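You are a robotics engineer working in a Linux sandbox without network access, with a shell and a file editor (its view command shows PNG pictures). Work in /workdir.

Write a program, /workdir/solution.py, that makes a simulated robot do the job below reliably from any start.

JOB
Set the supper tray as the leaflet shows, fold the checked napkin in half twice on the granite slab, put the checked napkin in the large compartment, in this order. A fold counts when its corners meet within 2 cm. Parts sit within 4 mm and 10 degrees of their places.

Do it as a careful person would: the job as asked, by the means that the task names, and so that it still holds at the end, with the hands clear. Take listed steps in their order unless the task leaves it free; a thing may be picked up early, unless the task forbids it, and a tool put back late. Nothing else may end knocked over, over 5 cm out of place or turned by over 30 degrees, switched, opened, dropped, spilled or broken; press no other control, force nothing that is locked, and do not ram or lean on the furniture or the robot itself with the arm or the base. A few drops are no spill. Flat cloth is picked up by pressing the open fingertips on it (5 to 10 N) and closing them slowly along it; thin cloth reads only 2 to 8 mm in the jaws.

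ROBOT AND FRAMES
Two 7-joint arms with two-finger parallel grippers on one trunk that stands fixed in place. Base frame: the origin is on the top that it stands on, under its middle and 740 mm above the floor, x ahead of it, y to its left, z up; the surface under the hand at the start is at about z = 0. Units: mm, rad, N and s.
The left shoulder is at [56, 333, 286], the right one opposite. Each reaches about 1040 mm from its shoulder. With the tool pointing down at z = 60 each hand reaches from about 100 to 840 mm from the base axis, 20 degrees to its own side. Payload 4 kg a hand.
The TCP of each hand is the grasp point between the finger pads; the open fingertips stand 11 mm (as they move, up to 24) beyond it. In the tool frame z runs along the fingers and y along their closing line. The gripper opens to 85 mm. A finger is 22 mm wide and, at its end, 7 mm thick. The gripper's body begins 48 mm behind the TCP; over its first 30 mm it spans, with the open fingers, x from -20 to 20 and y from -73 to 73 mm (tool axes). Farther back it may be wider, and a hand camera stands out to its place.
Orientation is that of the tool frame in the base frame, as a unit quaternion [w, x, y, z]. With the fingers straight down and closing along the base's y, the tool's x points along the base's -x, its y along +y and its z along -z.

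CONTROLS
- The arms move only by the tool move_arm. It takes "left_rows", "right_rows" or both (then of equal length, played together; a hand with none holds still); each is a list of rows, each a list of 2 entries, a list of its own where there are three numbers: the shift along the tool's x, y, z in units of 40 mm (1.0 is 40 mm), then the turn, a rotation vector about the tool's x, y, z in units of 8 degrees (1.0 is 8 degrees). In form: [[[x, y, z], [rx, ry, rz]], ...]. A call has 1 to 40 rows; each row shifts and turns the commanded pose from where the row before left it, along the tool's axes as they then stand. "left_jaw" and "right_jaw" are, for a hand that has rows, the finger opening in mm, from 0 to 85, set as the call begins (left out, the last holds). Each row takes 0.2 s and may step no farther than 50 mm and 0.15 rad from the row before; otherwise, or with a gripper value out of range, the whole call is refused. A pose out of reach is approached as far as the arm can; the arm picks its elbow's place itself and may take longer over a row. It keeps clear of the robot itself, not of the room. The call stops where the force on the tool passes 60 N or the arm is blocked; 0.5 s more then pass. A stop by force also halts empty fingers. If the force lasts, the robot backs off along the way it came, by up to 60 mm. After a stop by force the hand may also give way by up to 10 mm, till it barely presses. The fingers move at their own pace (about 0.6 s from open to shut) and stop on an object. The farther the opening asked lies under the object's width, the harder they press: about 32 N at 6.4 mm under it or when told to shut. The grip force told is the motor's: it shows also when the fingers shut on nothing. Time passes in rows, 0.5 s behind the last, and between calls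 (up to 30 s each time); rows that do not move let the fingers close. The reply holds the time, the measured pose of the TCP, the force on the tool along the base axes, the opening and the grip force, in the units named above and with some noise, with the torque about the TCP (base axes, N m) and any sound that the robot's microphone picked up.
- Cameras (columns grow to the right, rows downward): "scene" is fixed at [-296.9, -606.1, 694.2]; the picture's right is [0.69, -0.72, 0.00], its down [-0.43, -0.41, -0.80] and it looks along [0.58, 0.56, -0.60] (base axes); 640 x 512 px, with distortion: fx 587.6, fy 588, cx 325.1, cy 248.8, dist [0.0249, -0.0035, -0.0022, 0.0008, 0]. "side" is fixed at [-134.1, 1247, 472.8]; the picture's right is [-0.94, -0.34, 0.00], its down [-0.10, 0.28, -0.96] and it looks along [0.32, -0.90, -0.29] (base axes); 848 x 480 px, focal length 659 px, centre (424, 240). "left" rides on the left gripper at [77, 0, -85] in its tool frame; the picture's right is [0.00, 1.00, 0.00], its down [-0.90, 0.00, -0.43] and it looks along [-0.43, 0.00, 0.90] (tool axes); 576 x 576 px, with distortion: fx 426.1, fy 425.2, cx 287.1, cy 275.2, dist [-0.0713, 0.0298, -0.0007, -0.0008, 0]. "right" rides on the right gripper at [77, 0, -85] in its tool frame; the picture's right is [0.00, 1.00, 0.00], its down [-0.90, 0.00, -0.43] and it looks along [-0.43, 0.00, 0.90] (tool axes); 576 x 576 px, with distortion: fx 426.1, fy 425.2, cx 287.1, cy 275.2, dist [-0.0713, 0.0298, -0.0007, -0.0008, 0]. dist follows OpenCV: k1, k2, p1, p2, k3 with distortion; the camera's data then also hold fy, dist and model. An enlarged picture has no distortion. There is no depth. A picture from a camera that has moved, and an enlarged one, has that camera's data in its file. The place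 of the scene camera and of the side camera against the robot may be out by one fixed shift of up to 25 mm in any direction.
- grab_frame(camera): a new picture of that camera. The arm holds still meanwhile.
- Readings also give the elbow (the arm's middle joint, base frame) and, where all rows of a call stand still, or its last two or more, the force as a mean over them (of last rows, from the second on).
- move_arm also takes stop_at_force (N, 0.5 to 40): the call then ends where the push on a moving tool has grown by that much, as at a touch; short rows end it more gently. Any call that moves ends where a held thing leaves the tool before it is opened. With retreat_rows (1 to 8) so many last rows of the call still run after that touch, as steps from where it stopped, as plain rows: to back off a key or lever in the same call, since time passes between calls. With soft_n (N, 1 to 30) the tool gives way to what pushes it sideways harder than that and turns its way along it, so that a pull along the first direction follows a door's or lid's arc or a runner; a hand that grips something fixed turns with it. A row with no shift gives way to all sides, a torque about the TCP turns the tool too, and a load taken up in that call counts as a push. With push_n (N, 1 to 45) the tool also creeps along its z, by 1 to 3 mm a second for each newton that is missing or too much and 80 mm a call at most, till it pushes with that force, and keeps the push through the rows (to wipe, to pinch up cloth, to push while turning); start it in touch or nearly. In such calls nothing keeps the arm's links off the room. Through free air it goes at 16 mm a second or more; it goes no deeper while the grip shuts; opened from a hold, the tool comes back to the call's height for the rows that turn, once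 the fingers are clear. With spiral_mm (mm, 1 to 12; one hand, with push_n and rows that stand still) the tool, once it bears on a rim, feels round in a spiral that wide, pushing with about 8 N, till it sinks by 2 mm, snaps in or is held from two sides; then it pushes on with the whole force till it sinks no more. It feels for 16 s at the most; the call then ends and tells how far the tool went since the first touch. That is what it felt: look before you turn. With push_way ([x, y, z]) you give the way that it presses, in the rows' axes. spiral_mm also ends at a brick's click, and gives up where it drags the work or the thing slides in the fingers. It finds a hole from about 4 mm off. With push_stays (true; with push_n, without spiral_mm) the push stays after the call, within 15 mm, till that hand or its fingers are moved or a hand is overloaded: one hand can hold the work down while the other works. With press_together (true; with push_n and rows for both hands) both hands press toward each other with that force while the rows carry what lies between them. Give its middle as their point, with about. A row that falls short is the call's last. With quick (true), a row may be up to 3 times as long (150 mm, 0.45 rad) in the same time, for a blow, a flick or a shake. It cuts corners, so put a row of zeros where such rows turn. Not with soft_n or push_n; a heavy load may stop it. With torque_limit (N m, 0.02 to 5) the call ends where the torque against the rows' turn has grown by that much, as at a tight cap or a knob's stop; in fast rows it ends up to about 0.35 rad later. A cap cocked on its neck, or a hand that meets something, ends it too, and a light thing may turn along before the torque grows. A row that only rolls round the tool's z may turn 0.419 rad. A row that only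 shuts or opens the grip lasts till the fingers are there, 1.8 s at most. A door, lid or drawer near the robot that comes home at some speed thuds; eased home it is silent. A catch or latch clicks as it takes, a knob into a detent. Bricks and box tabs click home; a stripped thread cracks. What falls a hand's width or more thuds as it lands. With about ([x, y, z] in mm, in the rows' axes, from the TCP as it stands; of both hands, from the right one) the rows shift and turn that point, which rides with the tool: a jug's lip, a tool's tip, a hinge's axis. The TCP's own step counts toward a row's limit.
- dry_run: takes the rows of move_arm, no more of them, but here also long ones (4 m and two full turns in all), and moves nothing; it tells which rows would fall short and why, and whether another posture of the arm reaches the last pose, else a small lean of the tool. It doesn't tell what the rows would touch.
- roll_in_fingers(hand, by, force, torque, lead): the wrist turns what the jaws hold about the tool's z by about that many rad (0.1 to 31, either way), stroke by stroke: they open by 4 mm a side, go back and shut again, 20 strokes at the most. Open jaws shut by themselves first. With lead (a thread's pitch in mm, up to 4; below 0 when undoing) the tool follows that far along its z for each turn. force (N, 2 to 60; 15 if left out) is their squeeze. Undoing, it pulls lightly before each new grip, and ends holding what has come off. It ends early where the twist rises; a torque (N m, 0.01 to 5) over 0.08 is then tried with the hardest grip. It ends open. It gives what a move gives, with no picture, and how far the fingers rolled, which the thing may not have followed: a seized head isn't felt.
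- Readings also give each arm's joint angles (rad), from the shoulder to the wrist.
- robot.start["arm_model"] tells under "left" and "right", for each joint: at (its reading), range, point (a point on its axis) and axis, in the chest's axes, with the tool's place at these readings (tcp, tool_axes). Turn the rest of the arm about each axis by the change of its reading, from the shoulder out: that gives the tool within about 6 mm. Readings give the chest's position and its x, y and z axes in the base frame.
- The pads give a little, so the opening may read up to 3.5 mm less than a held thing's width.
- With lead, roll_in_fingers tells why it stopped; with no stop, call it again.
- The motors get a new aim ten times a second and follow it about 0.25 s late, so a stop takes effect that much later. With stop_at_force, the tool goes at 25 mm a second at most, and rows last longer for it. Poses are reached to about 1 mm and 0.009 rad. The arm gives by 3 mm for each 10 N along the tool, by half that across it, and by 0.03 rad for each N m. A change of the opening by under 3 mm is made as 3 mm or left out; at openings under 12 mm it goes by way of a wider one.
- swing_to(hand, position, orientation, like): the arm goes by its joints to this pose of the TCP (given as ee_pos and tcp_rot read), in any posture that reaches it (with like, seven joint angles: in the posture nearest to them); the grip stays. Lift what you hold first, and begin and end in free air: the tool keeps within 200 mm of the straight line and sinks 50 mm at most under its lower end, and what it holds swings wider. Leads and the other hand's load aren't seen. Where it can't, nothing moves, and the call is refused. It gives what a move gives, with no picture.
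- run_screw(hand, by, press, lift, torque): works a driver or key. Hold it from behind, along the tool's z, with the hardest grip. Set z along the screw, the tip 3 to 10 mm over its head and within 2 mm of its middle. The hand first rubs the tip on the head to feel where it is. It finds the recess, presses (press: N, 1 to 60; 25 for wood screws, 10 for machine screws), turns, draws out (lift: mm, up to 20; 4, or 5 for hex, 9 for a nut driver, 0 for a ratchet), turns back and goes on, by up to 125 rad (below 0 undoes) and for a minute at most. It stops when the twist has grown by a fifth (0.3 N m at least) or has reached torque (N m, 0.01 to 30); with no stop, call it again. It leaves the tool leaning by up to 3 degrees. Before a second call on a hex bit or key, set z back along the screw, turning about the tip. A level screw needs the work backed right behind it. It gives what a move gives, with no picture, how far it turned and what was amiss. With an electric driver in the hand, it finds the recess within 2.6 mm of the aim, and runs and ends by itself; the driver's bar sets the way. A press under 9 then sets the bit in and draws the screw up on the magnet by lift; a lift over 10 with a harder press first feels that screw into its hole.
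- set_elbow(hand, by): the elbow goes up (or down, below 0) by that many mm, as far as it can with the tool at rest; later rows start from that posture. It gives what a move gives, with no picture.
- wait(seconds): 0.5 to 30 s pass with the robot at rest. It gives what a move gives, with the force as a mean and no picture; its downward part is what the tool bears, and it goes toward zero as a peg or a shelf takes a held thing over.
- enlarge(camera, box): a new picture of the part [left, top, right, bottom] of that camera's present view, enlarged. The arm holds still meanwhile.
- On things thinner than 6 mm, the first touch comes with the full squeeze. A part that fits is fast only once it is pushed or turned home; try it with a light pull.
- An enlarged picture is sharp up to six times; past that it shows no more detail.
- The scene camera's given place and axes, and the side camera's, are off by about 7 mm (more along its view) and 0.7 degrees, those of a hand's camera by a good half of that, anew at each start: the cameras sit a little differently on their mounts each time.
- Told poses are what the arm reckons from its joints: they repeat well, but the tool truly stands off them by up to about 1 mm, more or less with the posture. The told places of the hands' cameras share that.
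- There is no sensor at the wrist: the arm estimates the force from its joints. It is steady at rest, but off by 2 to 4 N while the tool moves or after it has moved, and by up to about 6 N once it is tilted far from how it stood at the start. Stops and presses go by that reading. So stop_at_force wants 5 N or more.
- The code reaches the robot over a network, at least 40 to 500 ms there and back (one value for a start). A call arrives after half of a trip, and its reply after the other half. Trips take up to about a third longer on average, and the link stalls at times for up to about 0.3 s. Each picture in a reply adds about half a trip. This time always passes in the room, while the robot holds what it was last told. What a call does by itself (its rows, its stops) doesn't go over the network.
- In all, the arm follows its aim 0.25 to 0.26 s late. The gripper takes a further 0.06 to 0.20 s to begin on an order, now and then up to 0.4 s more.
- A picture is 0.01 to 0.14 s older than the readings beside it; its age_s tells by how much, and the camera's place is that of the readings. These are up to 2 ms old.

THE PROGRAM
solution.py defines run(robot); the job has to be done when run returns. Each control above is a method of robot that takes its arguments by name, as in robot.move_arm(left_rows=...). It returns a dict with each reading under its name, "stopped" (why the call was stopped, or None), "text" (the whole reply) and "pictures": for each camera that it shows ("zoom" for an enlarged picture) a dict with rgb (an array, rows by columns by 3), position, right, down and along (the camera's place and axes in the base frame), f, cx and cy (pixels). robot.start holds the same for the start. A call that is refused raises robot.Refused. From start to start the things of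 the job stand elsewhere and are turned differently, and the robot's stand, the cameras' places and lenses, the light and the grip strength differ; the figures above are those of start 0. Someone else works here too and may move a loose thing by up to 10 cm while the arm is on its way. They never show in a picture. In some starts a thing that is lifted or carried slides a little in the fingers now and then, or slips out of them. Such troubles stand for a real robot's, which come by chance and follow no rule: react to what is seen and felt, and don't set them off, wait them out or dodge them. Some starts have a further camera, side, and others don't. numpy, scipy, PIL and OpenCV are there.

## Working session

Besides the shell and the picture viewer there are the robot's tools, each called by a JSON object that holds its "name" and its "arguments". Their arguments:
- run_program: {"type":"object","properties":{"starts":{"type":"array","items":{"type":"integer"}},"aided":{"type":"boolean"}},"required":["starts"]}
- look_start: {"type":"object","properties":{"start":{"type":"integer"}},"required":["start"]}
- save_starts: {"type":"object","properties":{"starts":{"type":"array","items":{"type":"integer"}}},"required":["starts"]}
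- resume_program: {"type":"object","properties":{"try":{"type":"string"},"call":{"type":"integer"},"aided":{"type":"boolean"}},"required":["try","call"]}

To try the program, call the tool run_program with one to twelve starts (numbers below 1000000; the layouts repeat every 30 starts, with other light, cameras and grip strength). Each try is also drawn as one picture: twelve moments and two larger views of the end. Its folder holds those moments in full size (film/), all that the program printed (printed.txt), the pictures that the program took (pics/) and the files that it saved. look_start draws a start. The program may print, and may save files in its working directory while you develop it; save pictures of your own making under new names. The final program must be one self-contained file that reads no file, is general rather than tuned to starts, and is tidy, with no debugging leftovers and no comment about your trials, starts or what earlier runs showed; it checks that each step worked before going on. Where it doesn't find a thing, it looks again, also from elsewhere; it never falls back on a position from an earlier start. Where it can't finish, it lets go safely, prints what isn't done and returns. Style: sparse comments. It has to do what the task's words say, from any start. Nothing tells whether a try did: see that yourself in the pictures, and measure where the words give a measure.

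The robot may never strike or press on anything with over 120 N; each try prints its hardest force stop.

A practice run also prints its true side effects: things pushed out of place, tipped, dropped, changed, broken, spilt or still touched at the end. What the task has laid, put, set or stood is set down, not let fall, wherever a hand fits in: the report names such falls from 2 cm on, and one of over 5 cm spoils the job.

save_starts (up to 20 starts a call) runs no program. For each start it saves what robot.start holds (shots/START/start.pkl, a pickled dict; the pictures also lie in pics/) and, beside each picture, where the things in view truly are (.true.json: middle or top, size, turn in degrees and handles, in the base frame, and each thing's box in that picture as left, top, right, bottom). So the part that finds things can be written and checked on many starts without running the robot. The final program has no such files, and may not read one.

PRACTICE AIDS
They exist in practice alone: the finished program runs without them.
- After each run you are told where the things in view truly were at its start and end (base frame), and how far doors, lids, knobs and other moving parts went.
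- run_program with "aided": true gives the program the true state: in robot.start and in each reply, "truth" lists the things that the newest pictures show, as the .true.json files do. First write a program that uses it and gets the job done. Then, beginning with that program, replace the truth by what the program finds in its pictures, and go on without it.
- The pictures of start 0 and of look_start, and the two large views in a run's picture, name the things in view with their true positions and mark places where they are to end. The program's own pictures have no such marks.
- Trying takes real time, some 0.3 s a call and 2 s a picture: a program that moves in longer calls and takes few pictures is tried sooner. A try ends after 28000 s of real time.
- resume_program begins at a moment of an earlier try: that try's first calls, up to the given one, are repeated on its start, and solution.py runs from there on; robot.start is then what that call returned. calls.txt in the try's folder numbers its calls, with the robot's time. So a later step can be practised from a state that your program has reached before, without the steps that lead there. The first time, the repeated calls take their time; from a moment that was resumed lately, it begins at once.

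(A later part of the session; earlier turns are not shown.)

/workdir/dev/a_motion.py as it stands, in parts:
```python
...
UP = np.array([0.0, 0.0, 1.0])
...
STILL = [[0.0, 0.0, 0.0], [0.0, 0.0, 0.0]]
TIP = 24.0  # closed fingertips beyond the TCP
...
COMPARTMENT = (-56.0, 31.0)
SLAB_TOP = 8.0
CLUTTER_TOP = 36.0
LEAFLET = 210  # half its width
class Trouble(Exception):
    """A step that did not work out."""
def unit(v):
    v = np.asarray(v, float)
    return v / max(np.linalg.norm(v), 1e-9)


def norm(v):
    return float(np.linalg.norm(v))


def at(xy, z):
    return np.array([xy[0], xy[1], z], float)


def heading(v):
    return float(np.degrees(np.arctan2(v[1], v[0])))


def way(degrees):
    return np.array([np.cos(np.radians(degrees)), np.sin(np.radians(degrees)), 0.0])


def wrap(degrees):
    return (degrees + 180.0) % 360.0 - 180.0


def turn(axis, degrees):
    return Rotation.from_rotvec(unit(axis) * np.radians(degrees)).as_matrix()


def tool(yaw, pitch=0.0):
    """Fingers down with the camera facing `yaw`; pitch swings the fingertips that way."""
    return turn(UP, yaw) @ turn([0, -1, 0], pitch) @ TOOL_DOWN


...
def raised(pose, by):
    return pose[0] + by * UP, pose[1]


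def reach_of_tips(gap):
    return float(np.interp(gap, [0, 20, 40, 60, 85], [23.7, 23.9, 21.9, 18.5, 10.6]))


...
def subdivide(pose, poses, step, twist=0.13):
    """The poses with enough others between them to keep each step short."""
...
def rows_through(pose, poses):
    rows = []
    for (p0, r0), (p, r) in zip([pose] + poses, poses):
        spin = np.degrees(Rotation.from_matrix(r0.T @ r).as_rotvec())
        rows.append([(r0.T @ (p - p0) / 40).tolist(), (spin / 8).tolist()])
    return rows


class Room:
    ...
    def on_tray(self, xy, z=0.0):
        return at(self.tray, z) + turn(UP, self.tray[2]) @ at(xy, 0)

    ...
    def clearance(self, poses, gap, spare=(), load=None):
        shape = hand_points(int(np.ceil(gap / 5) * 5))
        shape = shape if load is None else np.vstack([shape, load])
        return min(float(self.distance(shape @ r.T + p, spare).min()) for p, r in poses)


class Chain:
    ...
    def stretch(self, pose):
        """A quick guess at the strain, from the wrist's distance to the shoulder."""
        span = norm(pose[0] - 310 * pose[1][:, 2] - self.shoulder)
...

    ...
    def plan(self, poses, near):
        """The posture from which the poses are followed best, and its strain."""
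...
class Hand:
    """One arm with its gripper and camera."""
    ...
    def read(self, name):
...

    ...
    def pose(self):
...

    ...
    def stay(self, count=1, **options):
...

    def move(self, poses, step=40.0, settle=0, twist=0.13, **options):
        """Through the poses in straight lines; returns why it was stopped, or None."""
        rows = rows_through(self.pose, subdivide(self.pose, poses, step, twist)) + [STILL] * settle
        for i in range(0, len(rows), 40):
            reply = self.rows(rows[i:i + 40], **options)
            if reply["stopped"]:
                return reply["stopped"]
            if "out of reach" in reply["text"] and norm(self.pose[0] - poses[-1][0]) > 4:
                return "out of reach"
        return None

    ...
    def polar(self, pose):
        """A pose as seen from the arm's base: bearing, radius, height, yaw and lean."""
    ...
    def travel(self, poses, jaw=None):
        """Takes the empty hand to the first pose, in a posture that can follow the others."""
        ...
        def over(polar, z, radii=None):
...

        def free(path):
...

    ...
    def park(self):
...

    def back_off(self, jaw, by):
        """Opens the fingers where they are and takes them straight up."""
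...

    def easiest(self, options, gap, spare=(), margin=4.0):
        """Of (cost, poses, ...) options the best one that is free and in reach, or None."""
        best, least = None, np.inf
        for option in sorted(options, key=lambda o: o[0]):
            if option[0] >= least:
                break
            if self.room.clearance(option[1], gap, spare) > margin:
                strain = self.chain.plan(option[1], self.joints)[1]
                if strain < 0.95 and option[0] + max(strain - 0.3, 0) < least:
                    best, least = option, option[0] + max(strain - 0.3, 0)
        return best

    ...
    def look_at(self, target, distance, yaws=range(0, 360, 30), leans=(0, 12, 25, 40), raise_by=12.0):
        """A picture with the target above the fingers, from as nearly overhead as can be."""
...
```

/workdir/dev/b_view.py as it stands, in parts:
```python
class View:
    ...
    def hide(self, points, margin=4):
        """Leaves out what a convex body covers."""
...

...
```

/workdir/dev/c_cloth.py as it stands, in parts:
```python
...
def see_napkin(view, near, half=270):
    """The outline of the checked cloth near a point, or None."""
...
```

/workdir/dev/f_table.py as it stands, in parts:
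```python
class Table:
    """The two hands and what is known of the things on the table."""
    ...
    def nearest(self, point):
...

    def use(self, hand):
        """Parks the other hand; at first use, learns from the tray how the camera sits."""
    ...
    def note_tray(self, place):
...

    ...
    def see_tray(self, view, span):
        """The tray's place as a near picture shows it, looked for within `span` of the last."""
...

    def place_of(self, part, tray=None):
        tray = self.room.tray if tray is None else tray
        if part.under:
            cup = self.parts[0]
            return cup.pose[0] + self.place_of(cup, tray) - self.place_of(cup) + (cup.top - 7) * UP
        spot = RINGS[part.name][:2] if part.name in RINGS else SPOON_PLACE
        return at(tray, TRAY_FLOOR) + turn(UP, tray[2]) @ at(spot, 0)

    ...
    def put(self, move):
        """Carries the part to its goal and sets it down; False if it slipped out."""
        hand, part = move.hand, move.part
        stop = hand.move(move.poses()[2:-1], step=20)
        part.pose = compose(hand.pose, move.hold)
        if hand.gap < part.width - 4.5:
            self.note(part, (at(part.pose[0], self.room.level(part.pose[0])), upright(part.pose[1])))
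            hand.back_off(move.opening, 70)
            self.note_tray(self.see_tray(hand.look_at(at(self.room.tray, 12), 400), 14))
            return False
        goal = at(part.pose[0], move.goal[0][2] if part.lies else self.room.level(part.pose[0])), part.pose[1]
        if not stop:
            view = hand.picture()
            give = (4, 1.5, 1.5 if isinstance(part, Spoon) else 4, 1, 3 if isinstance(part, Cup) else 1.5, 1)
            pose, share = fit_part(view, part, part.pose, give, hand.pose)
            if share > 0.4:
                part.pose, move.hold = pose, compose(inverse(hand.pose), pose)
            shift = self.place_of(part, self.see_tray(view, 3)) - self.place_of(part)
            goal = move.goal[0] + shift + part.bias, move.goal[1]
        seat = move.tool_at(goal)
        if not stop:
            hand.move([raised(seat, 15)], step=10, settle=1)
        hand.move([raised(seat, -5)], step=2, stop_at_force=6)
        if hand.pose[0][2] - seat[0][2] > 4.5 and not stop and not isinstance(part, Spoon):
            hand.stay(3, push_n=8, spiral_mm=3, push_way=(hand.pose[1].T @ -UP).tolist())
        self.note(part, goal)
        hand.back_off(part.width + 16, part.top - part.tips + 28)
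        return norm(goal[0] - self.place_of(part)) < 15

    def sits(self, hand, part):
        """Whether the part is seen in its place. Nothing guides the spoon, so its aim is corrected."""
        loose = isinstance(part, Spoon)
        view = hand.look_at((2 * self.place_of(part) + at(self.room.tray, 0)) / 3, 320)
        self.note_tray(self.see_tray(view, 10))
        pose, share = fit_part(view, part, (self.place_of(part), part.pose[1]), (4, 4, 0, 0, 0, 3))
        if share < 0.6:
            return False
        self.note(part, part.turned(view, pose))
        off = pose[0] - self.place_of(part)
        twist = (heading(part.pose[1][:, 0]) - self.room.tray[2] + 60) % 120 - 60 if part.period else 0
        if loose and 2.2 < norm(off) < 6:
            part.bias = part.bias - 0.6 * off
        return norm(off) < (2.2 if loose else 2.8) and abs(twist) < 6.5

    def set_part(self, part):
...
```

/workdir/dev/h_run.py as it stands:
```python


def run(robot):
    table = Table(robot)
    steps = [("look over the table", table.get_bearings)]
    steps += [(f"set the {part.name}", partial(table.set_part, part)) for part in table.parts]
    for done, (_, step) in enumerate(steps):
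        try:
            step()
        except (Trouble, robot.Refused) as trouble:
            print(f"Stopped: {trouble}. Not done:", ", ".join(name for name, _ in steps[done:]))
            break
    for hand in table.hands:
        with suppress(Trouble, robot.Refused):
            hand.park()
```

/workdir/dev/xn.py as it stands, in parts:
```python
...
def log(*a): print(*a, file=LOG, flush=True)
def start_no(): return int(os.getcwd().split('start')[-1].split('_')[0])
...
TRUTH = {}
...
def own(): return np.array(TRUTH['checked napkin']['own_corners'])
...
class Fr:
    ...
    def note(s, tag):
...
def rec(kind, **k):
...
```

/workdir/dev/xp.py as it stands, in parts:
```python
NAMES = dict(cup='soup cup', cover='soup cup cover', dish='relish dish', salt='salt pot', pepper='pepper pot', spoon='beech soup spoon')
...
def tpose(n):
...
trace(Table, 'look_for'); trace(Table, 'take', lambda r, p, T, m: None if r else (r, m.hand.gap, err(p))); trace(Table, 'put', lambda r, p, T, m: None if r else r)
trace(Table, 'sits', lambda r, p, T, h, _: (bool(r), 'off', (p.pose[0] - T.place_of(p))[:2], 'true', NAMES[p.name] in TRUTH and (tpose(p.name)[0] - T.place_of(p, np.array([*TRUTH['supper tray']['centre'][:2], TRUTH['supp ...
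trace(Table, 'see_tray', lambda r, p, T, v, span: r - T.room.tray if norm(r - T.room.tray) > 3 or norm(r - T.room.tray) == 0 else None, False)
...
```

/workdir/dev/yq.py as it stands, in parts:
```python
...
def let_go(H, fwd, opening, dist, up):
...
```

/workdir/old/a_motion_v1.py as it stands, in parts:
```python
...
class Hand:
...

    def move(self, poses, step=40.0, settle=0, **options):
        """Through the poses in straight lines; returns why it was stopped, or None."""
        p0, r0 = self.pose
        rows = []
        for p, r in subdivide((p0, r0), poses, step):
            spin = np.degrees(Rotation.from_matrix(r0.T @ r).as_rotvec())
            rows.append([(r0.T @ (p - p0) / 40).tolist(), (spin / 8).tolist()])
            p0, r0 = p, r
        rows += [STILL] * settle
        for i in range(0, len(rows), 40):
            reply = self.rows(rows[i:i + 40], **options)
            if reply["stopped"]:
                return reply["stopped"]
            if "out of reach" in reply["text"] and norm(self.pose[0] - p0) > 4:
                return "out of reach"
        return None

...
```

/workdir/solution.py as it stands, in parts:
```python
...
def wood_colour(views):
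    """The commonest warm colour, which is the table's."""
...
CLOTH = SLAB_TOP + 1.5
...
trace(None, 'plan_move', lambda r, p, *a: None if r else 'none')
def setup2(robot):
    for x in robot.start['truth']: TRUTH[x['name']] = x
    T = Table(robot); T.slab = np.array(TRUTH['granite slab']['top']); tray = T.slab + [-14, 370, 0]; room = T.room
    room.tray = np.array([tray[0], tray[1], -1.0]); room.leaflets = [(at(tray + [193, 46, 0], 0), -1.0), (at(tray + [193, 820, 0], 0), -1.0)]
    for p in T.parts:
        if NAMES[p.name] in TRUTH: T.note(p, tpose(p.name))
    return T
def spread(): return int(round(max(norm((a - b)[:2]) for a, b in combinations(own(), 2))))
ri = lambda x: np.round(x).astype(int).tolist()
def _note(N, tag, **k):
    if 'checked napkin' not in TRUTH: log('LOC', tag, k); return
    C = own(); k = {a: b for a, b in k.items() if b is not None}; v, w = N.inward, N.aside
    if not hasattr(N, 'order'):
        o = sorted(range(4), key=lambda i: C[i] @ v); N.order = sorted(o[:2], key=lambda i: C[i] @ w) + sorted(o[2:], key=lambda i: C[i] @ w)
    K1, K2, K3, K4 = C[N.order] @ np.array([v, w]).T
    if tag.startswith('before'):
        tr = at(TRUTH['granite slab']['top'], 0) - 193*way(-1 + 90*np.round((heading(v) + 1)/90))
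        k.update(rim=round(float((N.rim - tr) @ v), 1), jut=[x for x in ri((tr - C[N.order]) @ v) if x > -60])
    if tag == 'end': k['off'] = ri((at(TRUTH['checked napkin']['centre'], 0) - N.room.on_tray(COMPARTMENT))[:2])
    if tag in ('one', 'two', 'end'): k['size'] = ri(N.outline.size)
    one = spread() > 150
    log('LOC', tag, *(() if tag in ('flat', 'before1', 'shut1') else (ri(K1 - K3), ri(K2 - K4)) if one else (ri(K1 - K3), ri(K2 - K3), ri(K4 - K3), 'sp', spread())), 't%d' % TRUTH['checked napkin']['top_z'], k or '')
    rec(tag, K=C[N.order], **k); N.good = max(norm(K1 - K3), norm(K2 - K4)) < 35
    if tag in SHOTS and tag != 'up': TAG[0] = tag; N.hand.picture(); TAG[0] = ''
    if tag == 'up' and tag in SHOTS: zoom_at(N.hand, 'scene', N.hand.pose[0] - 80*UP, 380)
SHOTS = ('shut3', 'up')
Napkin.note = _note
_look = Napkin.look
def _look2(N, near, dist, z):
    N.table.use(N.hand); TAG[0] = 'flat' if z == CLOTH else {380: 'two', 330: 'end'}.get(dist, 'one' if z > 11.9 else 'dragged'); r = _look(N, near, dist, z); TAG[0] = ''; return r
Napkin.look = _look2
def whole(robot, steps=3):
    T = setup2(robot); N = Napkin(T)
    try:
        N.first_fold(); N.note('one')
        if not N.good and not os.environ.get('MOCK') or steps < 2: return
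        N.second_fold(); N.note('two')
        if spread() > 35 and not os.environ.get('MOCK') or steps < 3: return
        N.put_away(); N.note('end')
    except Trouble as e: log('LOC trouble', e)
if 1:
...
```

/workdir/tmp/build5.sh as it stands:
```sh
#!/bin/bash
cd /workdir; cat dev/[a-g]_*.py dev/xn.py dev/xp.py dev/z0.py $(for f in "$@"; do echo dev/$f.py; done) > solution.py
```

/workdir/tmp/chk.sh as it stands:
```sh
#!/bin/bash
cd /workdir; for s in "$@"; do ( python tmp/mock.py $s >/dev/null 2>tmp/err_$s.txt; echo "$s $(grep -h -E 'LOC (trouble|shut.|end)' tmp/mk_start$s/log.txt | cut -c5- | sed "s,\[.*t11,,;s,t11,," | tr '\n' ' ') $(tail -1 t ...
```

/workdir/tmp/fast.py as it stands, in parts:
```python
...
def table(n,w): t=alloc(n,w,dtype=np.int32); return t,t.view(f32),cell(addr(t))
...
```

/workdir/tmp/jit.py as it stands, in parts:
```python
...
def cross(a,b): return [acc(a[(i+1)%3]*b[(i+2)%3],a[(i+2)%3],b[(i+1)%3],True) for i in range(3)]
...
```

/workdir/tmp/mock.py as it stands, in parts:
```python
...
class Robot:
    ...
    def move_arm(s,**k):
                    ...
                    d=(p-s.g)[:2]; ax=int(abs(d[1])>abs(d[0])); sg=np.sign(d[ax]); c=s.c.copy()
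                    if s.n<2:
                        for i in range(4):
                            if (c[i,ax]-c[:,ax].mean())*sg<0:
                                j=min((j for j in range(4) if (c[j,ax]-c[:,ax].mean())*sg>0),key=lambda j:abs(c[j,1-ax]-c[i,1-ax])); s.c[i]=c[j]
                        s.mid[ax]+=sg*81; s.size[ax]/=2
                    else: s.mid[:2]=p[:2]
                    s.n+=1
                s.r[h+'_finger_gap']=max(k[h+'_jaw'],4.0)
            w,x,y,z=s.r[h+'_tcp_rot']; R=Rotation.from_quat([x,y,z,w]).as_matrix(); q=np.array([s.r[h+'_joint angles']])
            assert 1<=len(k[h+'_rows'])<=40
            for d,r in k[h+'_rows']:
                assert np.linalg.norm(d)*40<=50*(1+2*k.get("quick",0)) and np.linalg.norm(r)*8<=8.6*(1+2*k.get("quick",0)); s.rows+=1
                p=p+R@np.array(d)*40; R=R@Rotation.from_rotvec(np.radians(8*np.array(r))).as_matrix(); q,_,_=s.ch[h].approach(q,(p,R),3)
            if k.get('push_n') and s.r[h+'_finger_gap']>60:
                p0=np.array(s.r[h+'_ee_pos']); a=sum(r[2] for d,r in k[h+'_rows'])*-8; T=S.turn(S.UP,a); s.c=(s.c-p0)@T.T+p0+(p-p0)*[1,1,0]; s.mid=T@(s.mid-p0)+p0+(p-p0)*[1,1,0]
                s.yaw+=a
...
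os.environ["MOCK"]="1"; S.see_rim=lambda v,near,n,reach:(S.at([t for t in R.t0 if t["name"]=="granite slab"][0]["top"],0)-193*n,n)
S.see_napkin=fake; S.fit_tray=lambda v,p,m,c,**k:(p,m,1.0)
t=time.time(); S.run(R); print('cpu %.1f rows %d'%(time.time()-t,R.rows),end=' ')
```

```bash
cd /workdir; mkdir -p old; cp dev/g_napkin.py old/g_napkin_dev.py; cp dev/a_motion.py old/a_motion_0.py; cp dev/f_table.py old/f_table_0.py
cat > dev/g_napkin.py <<'EOF'


def tips_at(point, facing, flip, tilt=0.0):
    """Shut fingertips at a point, closing along `facing`; with a tilt the wrist goes ahead that way."""
    r = turn(way(facing + 90), tilt) @ tool(facing + flip)
    return point - TIP * r[:, 2], r


def scoop(foot, inward, jut=10, flip=90, jaw=24, deep=4):
    """The way of a finger that slips under the jutting cloth and lifts it off the slab."""
    r = tips_at(foot, heading(inward), flip, -42)[1]
    cos, sin, _ = way(42)
    low, to_tcp = 7 * sin + 0.5, jaw / 2 * (cos * inward + sin * UP) - reach_of_tips(jaw) * r[:, 2]
    marks = (-jut - 9, 60), (-jut - 9, low), (-1, low), (0, low + 9.5), (deep, low + 9.5)
    return [(at(foot + far * inward, z) + to_tcp, r) for far, z in marks]


class Napkin:
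    """Folds the napkin and lays it in the tray. Each time an edge is drawn over the same rim of the slab,
    so that a finger gets under all of its layers."""

    def __init__(self, table):
        self.table, self.room = table, table.room
        self.hand = self.view = self.outline = None
        self.rim = self.inward = self.aside = self.in_front = None
        self.level = CLOTH

    @property
    def centre(self):
        return at(self.outline.centre, 0)

    def look(self, near, distance=470):
        self.table.use(self.hand)
        for turned, farther in ((0, 0), (45, 70), (0, 140)):
            with suppress(Trouble):
                yaws = self.room.tray[2] + turned + np.arange(0, 360, 90)
                self.view = self.hand.look_at(at(near, self.level), distance + farther, yaws)
                self.outline = see_napkin(self.view, at(near, self.level))
                if self.outline and self.outline.whole:
                    return
                near = self.outline.centre if self.outline else near
        raise Trouble("the napkin wasn't seen whole")

    def expect(self, *sides):
        """Checks the outline's size against these shares of the napkin's side."""
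        size = np.sort(self.outline.size)
        if np.abs(size - NAPKIN * np.array(sides)).max() > 18:
            raise Trouble(f"the napkin doesn't lie as it should, it measures {size[0]:.0f} by {size[1]:.0f} mm")

    def corner(self, *ways):
        return at(max(self.outline.corners, key=lambda corner: corner @ sum(ways)), 0)

    def edge(self, near):
        return at(self.outline.edge(near, self.inward), 0)

    def squared(self, direction):
        """The direction of the outline's sides that is nearest to this one."""
        return way(self.outline.yaw + 90 * np.round(wrap(heading(direction) - self.outline.yaw) / 90))

    def see_rim(self, reach):
        view = copy(self.view)
        view.free = view.free.copy()
        view.hide(self.outline.points)
        self.rim, self.inward = see_rim(view, self.rim, self.inward, reach) or (self.rim, self.inward)

    def survey(self):
        """Looks at the flat napkin and picks the rim: the outer one if the arm reaches it, else the front one."""
        self.hand = self.table.nearest(self.table.slab)[0]
        self.look(self.table.slab, 520)
        self.expect(1, 1)
        far, middle = (way(self.room.tray[2] + a) for a in (0, -90 if self.hand.side == "left" else 90))
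        self.in_front = self.hand.chain.stretch(scoop(self.centre - SLAB * middle - 100 * far, middle)[1]) >= 0.6
        self.inward, self.aside = (far, middle) if self.in_front else (middle, far)
        self.rim = self.centre - SLAB * self.inward
        self.see_rim(32)

    def drag(self, point, shift, alongs, spins=(0,)):
        """Draws and turns the cloth with two fingertips that stand in line with one of `alongs`."""
        hand, tip, options = self.hand, CLOTH + reach_of_tips(80), []
        for along, flip, spin in product(alongs, (90, -90), spins):
            path = [(at(point + share * shift, tip + z), tool(heading(along) + flip + share * spin))
                    for share, z in ((0, 45), (0, 3), (0.33, 0), (0.67, 0), (1, 0), (1, 45))]
            options.append((abs(hand.polar(path[0])[3] - hand.polar(hand.pose)[3]) / 900, path))
        path = self.reach(options, 80)
        hand.move(path[1:2], step=20)
        force = float(np.clip(4 + hand.read("ft_force")[2], 3, 14))
        hand.stay(3, push_n=force)
        for _ in range(3):
            rest = [(at(p, hand.pose[0][2]), r) for p, r in path[2:5]]
            stop = hand.move(rest, step=8, settle=1, push_n=force)
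            if not stop or norm(hand.pose[0] - rest[0][0]) > norm(hand.pose[0] - point):
                break
        hand.move([raised(hand.pose, 45)], step=25)

    def reach(self, options, jaw, spare=()):
        """Goes to the beginning of the easiest path, and gives that path."""
        best = self.hand.easiest(options, jaw, ("table", "clutter", *spare))
        if best is None:
            raise Trouble("the napkin is out of reach")
        self.hand.travel(best[1], jaw=jaw)
        return best[1]

    def swivel(self, side, leeway):
        """Turns the cloth till that side of it faces the rim, and takes it to where the rim is reached best."""
        inward, yaw, length = self.inward, self.outline.yaw, self.outline.size.max()

        def strain(spot):
            poses = (scoop(spot, inward)[1], tips_at(spot + 30 * inward, 0, 0),
                     tips_at(spot + 300 * inward, heading(inward), 0, 20))
            return max(map(self.hand.chain.stretch, poses)) + norm(spot - self.rim) / 1000

        goal = min((self.rim + by * self.aside for by in np.linspace(-leeway, leeway, 9)), key=strain)
        goal, spin = goal + (length / 2 + 15) * inward, wrap(heading(-inward) - heading(self.squared(side)))
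        spins = [spin, spin - 360 * np.sign(spin)] if abs(spin) > 135 else [spin]
        self.drag(self.centre, goal - self.centre, [way(yaw), way(yaw + 90)], spins)
        self.look(goal, 330 + length / 2.3)

    def draw_over(self, side, inset, want, press):
        """Draws the cloth till it juts over the rim `inset` from a corner; gives that spot of the rim and the jut."""
        for left in range(4, -1, -1):
            self.see_rim(6)
            inward = self.inward
            corner, other = self.corner(-inward, side), self.corner(-inward, -side)
            grip = self.edge(corner + inset * unit(other - corner))
            jut, spin = (self.rim - grip) @ inward, wrap(heading(inward) - heading(self.squared(inward)))
            if abs(jut - want) < 2 and abs(spin) < 3 or not left:
                return grip + jut * inward, jut
            point = self.edge((corner + other) / 2) + press * inward
            shift = ((self.rim - point - turn(UP, spin) @ (grip - point)) @ inward - want) * inward
            self.drag(point, shift, [np.cross(UP, inward)], [spin])
            self.look(self.centre + shift - 30 * inward, 520 if self.outline.size.min() > 0.7 * NAPKIN else 470)

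    def carry(self, paths, side, inset, jut, press, jaw, gaps, spare=()):
        """Scoops up the edge and takes it along one of `paths`; the fingers' gap tells if all layers are in them."""
        hand = self.hand
        for more in (0, 4, -3, 7, 2):
            path = self.reach(paths(*self.draw_over(side, inset, jut + more, press)), jaw, spare)
            hand.move(path[1:2], step=15, settle=1)
            hand.move(path[2:5], step=3)
            hand.stay(jaw=0)
            if gaps[0] < hand.gap < gaps[1]:
                break
            hand.stay(jaw=jaw)
            hand.move(path[3::-1], step=6)
            self.drag(self.centre, 25 * self.inward, [np.cross(UP, self.inward)])
            self.look(self.centre, 520)
        else:
            raise Trouble("the napkin's edge couldn't be taken")
        stop = hand.move(path[5:], step=25)
        if stop and norm(hand.pose[0] - path[-1][0]) > 20:
            raise Trouble(f"the arm was stopped with the napkin: {stop}")
        hand.stay(jaw=22)
        p, r = hand.pose
        hand.move([(p + 8 * UP - 12 * r[:, 2], r), (p + 70 * UP - 25 * r[:, 2], r)], step=25)

    def fold_paths(self, side, foot, jut, slant, pivot, rise, short, drift):
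        """Ways to turn the edge over. With a slant it is peeled off slantwise, so that its other corner comes along,
        and then swung square about a pivot on the crease. short and drift allow for the bend and for creep."""
        inward = self.inward
        start, target = self.corner(side, -inward), self.corner(side, inward)
        aside = unit(self.corner(-side, -inward) - start + self.corner(-side, inward) - target)
        sign = np.sign(np.cross(inward, aside)[2])
        ahead, slant = sign * np.cross(aside, UP), sign * slant
        pivot = ((target + start - 2 * foot) @ ahead - short) / 2 * ahead + pivot * aside
        drift = ((target - start) @ aside + drift) * aside
        facing, skew = heading(ahead), wrap(heading(ahead) - heading(inward))
        normal = way(facing + slant)
        marks = [(28 * ahead, 0.6 * rise, 0.4 * slant, -22), (60 * way(facing + slant / 2), rise, 1.1 * slant, 5),
                 (pivot @ normal * normal, rise, 1.8 * slant, 30)]
        for done in np.linspace(0, 1, 7):
            normal = way(facing + slant * (1 - done))
            marks.append(((1.92 + 0.08 * done) * (pivot @ normal) * normal + done * drift, 15 if done else 25,
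                          2 * (slant * (1 - done) + skew), min(38, 75 - 45 * done)))
        options = []
        for flip, lean in product((90, -90), (40, 34, 28, 22)):
            path, wanted = scoop(foot, inward, jut, flip), []
            for shift, height, yaw, tilt in marks:
                yaw += heading(inward)
                toward_leaflet = max(way(yaw - self.room.tray[2])[0], 0.1)
                wanted.append(tips_at(at(foot + shift, self.level + height), yaw, flip, min(tilt, lean / toward_leaflet)))
            wanted = subdivide(path[-1], wanted, 50, 0.25)
            eased = [self.hand.chain.eased(pose) for pose in wanted]
            cost = (40 - lean) / 30 + max(norm((a[1] - b[1])[:, 2]) for a, b in zip(wanted, eased))
            options.append((cost, path + eased))
        return options

    def lay_paths(self, foot, jut):
        """Ways to let the folded napkin hang from its loose edges and trail it into the compartment."""
        chain, inward, box, options = self.hand.chain, self.inward, self.room.on_tray(COMPARTMENT), []
        offset = (foot - self.centre) @ np.cross(UP, -inward)
        for facing, flip in product(self.room.tray[2] + np.array([90, 0, -90]), (90, -90)):
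            end = box + 54 * way(facing) + offset * way(facing + 90)
            lift = [chain.eased(tips_at(at(foot + far * inward, z), heading(-inward), flip, tilt))
                    for far, z, tilt in ((15, 60, 35), (45, 120, 20), (90, 195, 0), (110, 255, 0))]
            land = [chain.eased(tips_at(at(end - far * way(facing), z), facing, flip, tilt))
                    for far, z, tilt in ((190, 255, 0), (190, 190, 0), (150, 148, 0), (80, 72, 5), (40, 40, 12),
                                         (12, 22, 22), (0, 14, 28))]
            if min(norm((p - chain.base)[:2]) for p, _ in subdivide(lift[-1], land, 40)) > 190:
                path = scoop(foot, inward, jut, -flip, 40, 12) + lift + land
                options.append((abs(wrap(facing - heading(-inward))) / 400, path))
        return options

    def first_fold(self):
        self.survey()
        side = -self.aside
        paths = partial(self.fold_paths, side, slant=32, pivot=77, rise=48, short=5, drift=2 if self.in_front else -4)
        self.carry(paths, side, inset=45, jut=10.5, press=35, jaw=24, gaps=(0.8, 3.5))
        self.level = CLOTH + 2
        self.look(self.centre + 80 * self.inward)
        self.expect(0.5, 1)

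    def second_fold(self):
        side, (short, drift) = -self.aside, (4, -3) if self.in_front else (13, 3)
        self.swivel(side, 60)
        paths = partial(self.fold_paths, side, slant=0, pivot=0, rise=51.5, short=short, drift=drift)
        self.carry(paths, side, inset=68, jut=10.5, press=48, jaw=24, gaps=(1.75, 3.8))
        self.level = CLOTH + 4
        self.look(self.centre + 80 * self.inward, 380)
        self.expect(0.5, 0.5)

    def put_away(self):
        self.table.find_tray(self.hand)
        self.swivel(self.inward, 80)
        self.carry(self.lay_paths, self.aside, inset=58 if self.in_front else 68, jut=17, press=48, jaw=40,
                   gaps=(2.45, 4.2), spare=("tray",))
        box = self.room.on_tray(COMPARTMENT)
        self.look(box, 330)
        self.expect(0.5, 0.5)
        if np.abs((self.outline.corners - box) @ turn(UP, self.room.tray[2]))[:, :2].max() > 108:
            raise Trouble("the napkin doesn't lie wholly in the compartment")
EOF
grep -n "z + height\|look(" old/g_napkin_dev.py
```

```text
35:    def look(self, near, distance, z):
63:        centre = at(self.look(self.table.slab, 520, CLOTH).centre, 0)
103:        self.look(goal, 330 + length / 2.3, CLOTH + 2)
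119:            self.look(at(self.outline.centre, 0) + shift - 30 * inward, 470 + 50 * (z == CLOTH), z)
183:                wanted.append(tips_at(at(foot + shift, z + height), yaw, flip, min(tilt, lean / max(way(yaw - self.room.tray[2])[0], 0.1))))
193:        self.look(self.fold(-self.aside, TUNE['a'], TUNE['phi'], TUNE['p'], CLOTH, '1'), 470, CLOTH + 2.5)
198:        self.look(self.fold(self.loose, TUNE['a2'], TUNE['phi2'], TUNE['p2'], CLOTH + 1.5, '2'), 380, CLOTH + 6)
205:        self.look(box, 330, TRAY_FLOOR + 7)
```

```bash
cd /workdir; python - <<'EOF'
import re
def sub(f, a, b):
    s = open(f).read(); assert s.count(a) == 1, (f, a, s.count(a)); open(f, 'w').write(s.replace(a, b))
g = 'dev/g_napkin.py'
sub(g, "rise=51.5", "rise=52")
sub(g, "        self.level = CLOTH + 4\n", "")
a = 'dev/a_motion.py'
sub(a, "SLAB_TOP = 8.0\n", "SLAB, SLAB_TOP = 193.0, 8.0  # half its side, and its top\nNAPKIN, CLOTH = 323.0, 9.5  # its side, and its top on the slab\n")
sub(a, '''        rows = rows_through(self.pose, subdivide(self.pose, poses, step, twist)) + [STILL] * settle
        for i in range(0, len(rows), 40):
            reply = self.rows(rows[i:i + 40], **options)
            if reply["stopped"]:
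                return reply["stopped"]
            if "out of reach" in reply["text"] and norm(self.pose[0] - poses[-1][0]) > 4:
''', '''        poses = subdivide(self.pose, poses, step) + poses[-1:] * settle
        rows = rows_through(self.pose, poses)
        for i in range(0, len(rows), 40):
            reply = self.rows(rows[i:i + 40], **options)
            if reply["stopped"]:
                return reply["stopped"]
            if "out of reach" in reply["text"] and norm(self.pose[0] - poses[:i + 40][-1][0]) > 4:
''')
sub(a, "def move(self, poses, step=40.0, settle=0, twist=0.13, **options):", "def move(self, poses, step=40.0, settle=0, **options):")
sub(a, '''    def easiest(self''', '''    def let_go(self):
        """Sets down whatever the fingers still hold."""
        if self.read("grasp_force") > 5:
            self.move([(at(self.pose[0], TIP), self.pose[1])], step=10, stop_at_force=6)
            self.back_off(self.gap + 20, 90)

    def easiest(self''')
f = 'dev/f_table.py'
sub(f, '''            self.note_tray(self.see_tray(hand.look_at(at(self.room.tray, 12), 400), 14))
''', '''            self.find_tray(hand)
''')
sub(f, '''    def place_of(self''', '''    def find_tray(self, hand):
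        self.note_tray(self.see_tray(hand.look_at(at(self.room.tray, 12), 400), 14))

    def place_of(self''')
sub(f, "def sits(self, hand, part):", "def sits(self, hand, part, slack=1.0):")
sub(f, "return norm(off) < (2.2 if loose else 2.8) and abs(twist) < 6.5", "return norm(off) < slack * (2.2 if loose else 2.8) and abs(twist) < slack * 6.5")
open(f, 'a').write('''
    def check(self):
        """Sets again what the later parts have disturbed; the cover stands for the cup."""
        self.use(self.hands[0])
        for part in self.parts[1:-1]:
            part.placed = self.sits(self.hands[0], part, slack=1.4)
            if not part.placed:
                self.set_part(part)
''')
open('dev/h_run.py', 'w').write('''

def run(robot):
    table = Table(robot)
    napkin = Napkin(table)
    steps = [("look over the table", table.get_bearings)]
    steps += [(f"set the {part.name}", partial(table.set_part, part)) for part in table.parts]
    steps += [("check the tray", table.check), ("fold the napkin", napkin.first_fold),
              ("fold it again", napkin.second_fold), ("put it in the large compartment", napkin.put_away)]
    for done, (_, step) in enumerate(steps):
        try:
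            step()
        except (Trouble, robot.Refused) as trouble:
            print(f"Stopped: {trouble}. Not done:", ", ".join(name for name, _ in steps[done:]))
            break
    else:
        print("The tray is set and the folded napkin lies in it.")
    for hand in table.hands:
        with suppress(Trouble, robot.Refused):
            hand.let_go()
            hand.park()
''')
# dev wrappers for the final-style Napkin
open('dev/w0.py', 'w').write('''
def setup2(robot):
    for x in robot.start['truth']: TRUTH[x['name']] = x
    T = Table(robot); T.slab = np.array(TRUTH['granite slab']['top']); tray = T.slab + [-14, 370, 0]; room = T.room
    room.tray = np.array([tray[0], tray[1], -1.0]); room.leaflets = [(at(tray + [193, 46, 0], 0), -1.0), (at(tray + [193, 820, 0], 0), -1.0)]
    for p in T.parts:
        if NAMES[p.name] in TRUTH: T.note(p, tpose(p.name))
    return T
def spread(): return int(round(max(norm((a - b)[:2]) for a, b in combinations(own(), 2))))
ri = lambda x: np.round(x).astype(int).tolist()
def _note(N, tag, **k):
    if 'checked napkin' not in TRUTH: log('LOC', tag, k); return
    C = own(); v, w = N.inward, N.aside
    if not hasattr(N, 'order'):
        o = sorted(range(4), key=lambda i: C[i] @ v); N.order = sorted(o[:2], key=lambda i: C[i] @ w) + sorted(o[2:], key=lambda i: C[i] @ w)
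    K1, K2, K3, K4 = C[N.order] @ np.array([v, w]).T
    if tag == 'end': k['off'] = ri((at(TRUTH['checked napkin']['centre'], 0) - N.room.on_tray(COMPARTMENT))[:2]); k['ext'] = ri(np.abs((N.outline.corners - N.room.on_tray(COMPARTMENT)) @ turn(UP, N.room.tray[2]))[:, :2].max())
    if tag in ('one', 'two', 'end'): k['size'] = ri(N.outline.size)
    one = spread() > 150
    log('LOC', tag, *(() if tag == 'flat' else (ri(K1 - K3), ri(K2 - K4)) if one else (ri(K1 - K3), ri(K2 - K3), ri(K4 - K3), 'sp', spread())), 't%d' % TRUTH['checked napkin']['top_z'], k or '')
    rec(tag, K=C[N.order], **k)
_expect = Napkin.expect
def _expect2(N, *sides):
    N.count = getattr(N, 'count', 0) + 1
    if N.count > 1: _note(N, ('one', 'two', 'end')[min(N.count, 4) - 2])
    return _expect(N, *sides)
Napkin.expect = _expect2
_survey = Napkin.survey
def _survey2(N):
    _survey(N); _note(N, 'flat', hand=N.hand.side, front=bool(N.in_front))
Napkin.survey = _survey2
_look = Napkin.look
def _look2(N, near, dist=470):
    N.table.use(N.hand); TAG[0] = {380: 'two', 330: 'end'}.get(dist, 'flat' if N.level == CLOTH else 'one'); r = _look(N, near, dist); TAG[0] = ''; return r
Napkin.look = _look2
_carry = Napkin.carry
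INCARRY = [False]
def _carry2(N, *a, **k):
    INCARRY[0] = True
    try: return _carry(N, *a, **k)
    finally: INCARRY[0] = False
Napkin.carry = _carry2
_stay = Hand.stay
def _stay2(H, count=1, **k):
    r = _stay(H, count, **k)
    if INCARRY[0] and k.get('jaw') == 0: log('LOC shut', H.gap)
    return r
Hand.stay = _stay2
_easiest = Hand.easiest
def _e(H, options, gap, spare=(), margin=4.0):
    r = _easiest(H, options, gap, spare, margin)
    if r is None and len(options) < 9:
        for o in options[:1] + options[-1:]: log('LOC dbg', H.side, 'clear', [round(H.room.clearance([p], gap, spare)) for p in o[1]], 'strain', [round(H.chain.plan(o[1][:i + 1], H.joints)[1], 2) for i in range(len(o[1]))], o[1][0][0].round())
    if r and 'tray' in spare: log('LOC facing', round(heading(r[1][-1][0] - r[1][-6][0])))
    return r
Hand.easiest = _e
_use0 = Table.use
def _use1(T, hand):
    v = _use0(T, hand)
    if v and hand.wood is None: hand.wood = wood_colour(v)
    return v
Table.use = _use1
''')
open('dev/w1.py', 'w').write('''
def run(robot):
    T = setup2(robot); N = Napkin(T); log('LOC variant', start_no() % 30)
    try: N.first_fold(); N.second_fold(); N.put_away()
    except Trouble as e: log('LOC trouble', e)
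''')
open('tmp/build6.sh', 'w').write('''#!/bin/bash
cd /workdir; cat dev/[a-h]_*.py dev/xn.py dev/xp.py dev/w0.py $(for f in "$@"; do echo dev/$f.py; done) > solution.py
''')
open('tmp/final.sh', 'w').write('''#!/bin/bash
cd /workdir; cat dev/[a-h]_*.py > solution.py
''')
s = open('dev/xp.py').read().replace("lambda r, p, T, h, _:", "lambda r, p, T, h, _, *x:"); open('dev/xp.py', 'w').write(s)
EOF
grep -n "twist=" dev/[a-h]_*.py; bash tmp/build6.sh w1; MOCK=1 bash tmp/chk.sh 1 3 23 0 2 13 7 6 4 11
```

```text
dev/a_motion.py:124:def subdivide(pose, poses, step, twist=0.13):
1 shut 4.0 shut 4.0 shut 4.0 shut 4.0 trouble the napkin is out of reach  
3 shut 4.0 shut 4.0 shut 4.0 shut 4.0 shut 4.0 trouble the napkin's edge couldn't be taken  
23 shut 4.0 shut 4.0 trouble the napkin is out of reach  
0 shut 4.0 shut 4.0 trouble the napkin is out of reach  
13 shut 4.0 shut 4.0 trouble the napkin is out of reach  
2 shut 4.0 shut 4.0 trouble the napkin is out of reach  
7 shut 4.0 shut 4.0 trouble the napkin is out of reach  
6 shut 4.0 shut 4.0 shut 4.0 shut 4.0 trouble the napkin is out of reach  
4 shut 4.0 shut 4.0 shut 4.0 shut 4.0 shut 4.0 trouble the napkin's edge couldn't be taken  
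11 shut 4.0 shut 4.0 trouble the napkin is out of reach  
```

```bash
cd /workdir; sed -i "s/max(k\[h+'_jaw'\],4.0)/max(k[h+'_jaw'],2.8)/" tmp/mock.py; sed -i "s/LOC (trouble|shut.|end)/LOC (trouble|facing|end)/" tmp/chk.sh; MOCK=1 bash tmp/chk.sh 1 3 23 0 2 13 7 6 4 11 9 12 8 20 15 22
```

```text
1  TypeError: <lambda>() takes 4 positional arguments but 5 were given
3  TypeError: <lambda>() takes 4 positional arguments but 5 were given
0  TypeError: <lambda>() takes 4 positional arguments but 5 were given
23  TypeError: <lambda>() takes 4 positional arguments but 5 were given
13  TypeError: <lambda>() takes 4 positional arguments but 5 were given
2  TypeError: <lambda>() takes 4 positional arguments but 5 were given
7  TypeError: <lambda>() takes 4 positional arguments but 5 were given
6  TypeError: <lambda>() takes 4 positional arguments but 5 were given
4  TypeError: <lambda>() takes 4 positional arguments but 5 were given
11  TypeError: <lambda>() takes 4 positional arguments but 5 were given
12  TypeError: <lambda>() takes 4 positional arguments but 5 were given
9  TypeError: <lambda>() takes 4 positional arguments but 5 were given
20  TypeError: <lambda>() takes 4 positional arguments but 5 were given
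8  TypeError: <lambda>() takes 4 positional arguments but 5 were given
15  TypeError: <lambda>() takes 4 positional arguments but 5 were given
22  TypeError: <lambda>() takes 4 positional arguments but 5 were given
```

```bash
cd /workdir; sed -i "s/S.fit_tray=lambda v,p,m,c,\*\*k/S.fit_tray=lambda v,p,m,*c,**k/" tmp/mock.py; MOCK=1 bash tmp/chk.sh 1 3 23 0 2 13 7 6 4 11 9 12 8 20 15 22 | cut -c1-200
```

```text
1 facing -91 end  {'off': [72, -399], 'ext': 147, 'size': [161, 161]} trouble the napkin doesn't lie wholly in the compartment  
3 facing -90 end  {'off': [72, -400], 'ext': 148, 'size': [161, 161]} trouble the napkin doesn't lie wholly in the compartment  
0 facing -91 end  {'off': [72, -400], 'ext': 147, 'size': [161, 161]} trouble the napkin doesn't lie wholly in the compartment  
23 facing -91 end  {'off': [72, -400], 'ext': 147, 'size': [161, 161]} trouble the napkin doesn't lie wholly in the compartment  
2 facing -90 end  {'off': [72, -400], 'ext': 147, 'size': [161, 161]} trouble the napkin doesn't lie wholly in the compartment  
13 facing -91 end  {'off': [73, -399], 'ext': 147, 'size': [161, 161]} trouble the napkin doesn't lie wholly in the compartment  
7 facing -90 end  {'off': [73, -400], 'ext': 147, 'size': [161, 161]} trouble the napkin doesn't lie wholly in the compartment  
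6 facing -91 end  {'off': [72, -399], 'ext': 147, 'size': [161, 161]} trouble the napkin doesn't lie wholly in the compartment  
4 facing -90 end  {'off': [72, -400], 'ext': 148, 'size': [161, 161]} trouble the napkin doesn't lie wholly in the compartment  
11 facing -91 end  {'off': [72, -400], 'ext': 147, 'size': [161, 161]} trouble the napkin doesn't lie wholly in the compartment  
9 facing -91 end  {'off': [72, -399], 'ext': 147, 'size': [161, 161]} trouble the napkin doesn't lie wholly in the compartment  
12 facing -90 end  {'off': [72, -400], 'ext': 148, 'size': [161, 161]} trouble the napkin doesn't lie wholly in the compartment  
8 facing -90 end  {'off': [72, -400], 'ext': 147, 'size': [161, 161]} trouble the napkin doesn't lie wholly in the compartment  
20 facing -91 end  {'off': [73, -399], 'ext': 147, 'size': [161, 161]} trouble the napkin doesn't lie wholly in the compartment  
15 facing -91 end  {'off': [72, -400], 'ext': 147, 'size': [161, 161]} trouble the napkin doesn't lie wholly in the compartment  
22 facing -90 end  {'off': [72, -400], 'ext': 147, 'size': [161, 161]} trouble the napkin doesn't lie wholly in the compartment  
```

```bash
cd /workdir; bash tmp/final.sh; python -c "import ast;ast.parse(open('solution.py').read())"; wc solution.py; python -c "print([100020+30*i+l for i,l in enumerate([1,3,23,0,2,13,7,6,4,11,8,5])])"
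```

```text
 1613 10212 81041 solution.py
[100021, 100053, 100103, 100110, 100142, 100183, 100207, 100236, 100264, 100301, 100328, 100355]
```

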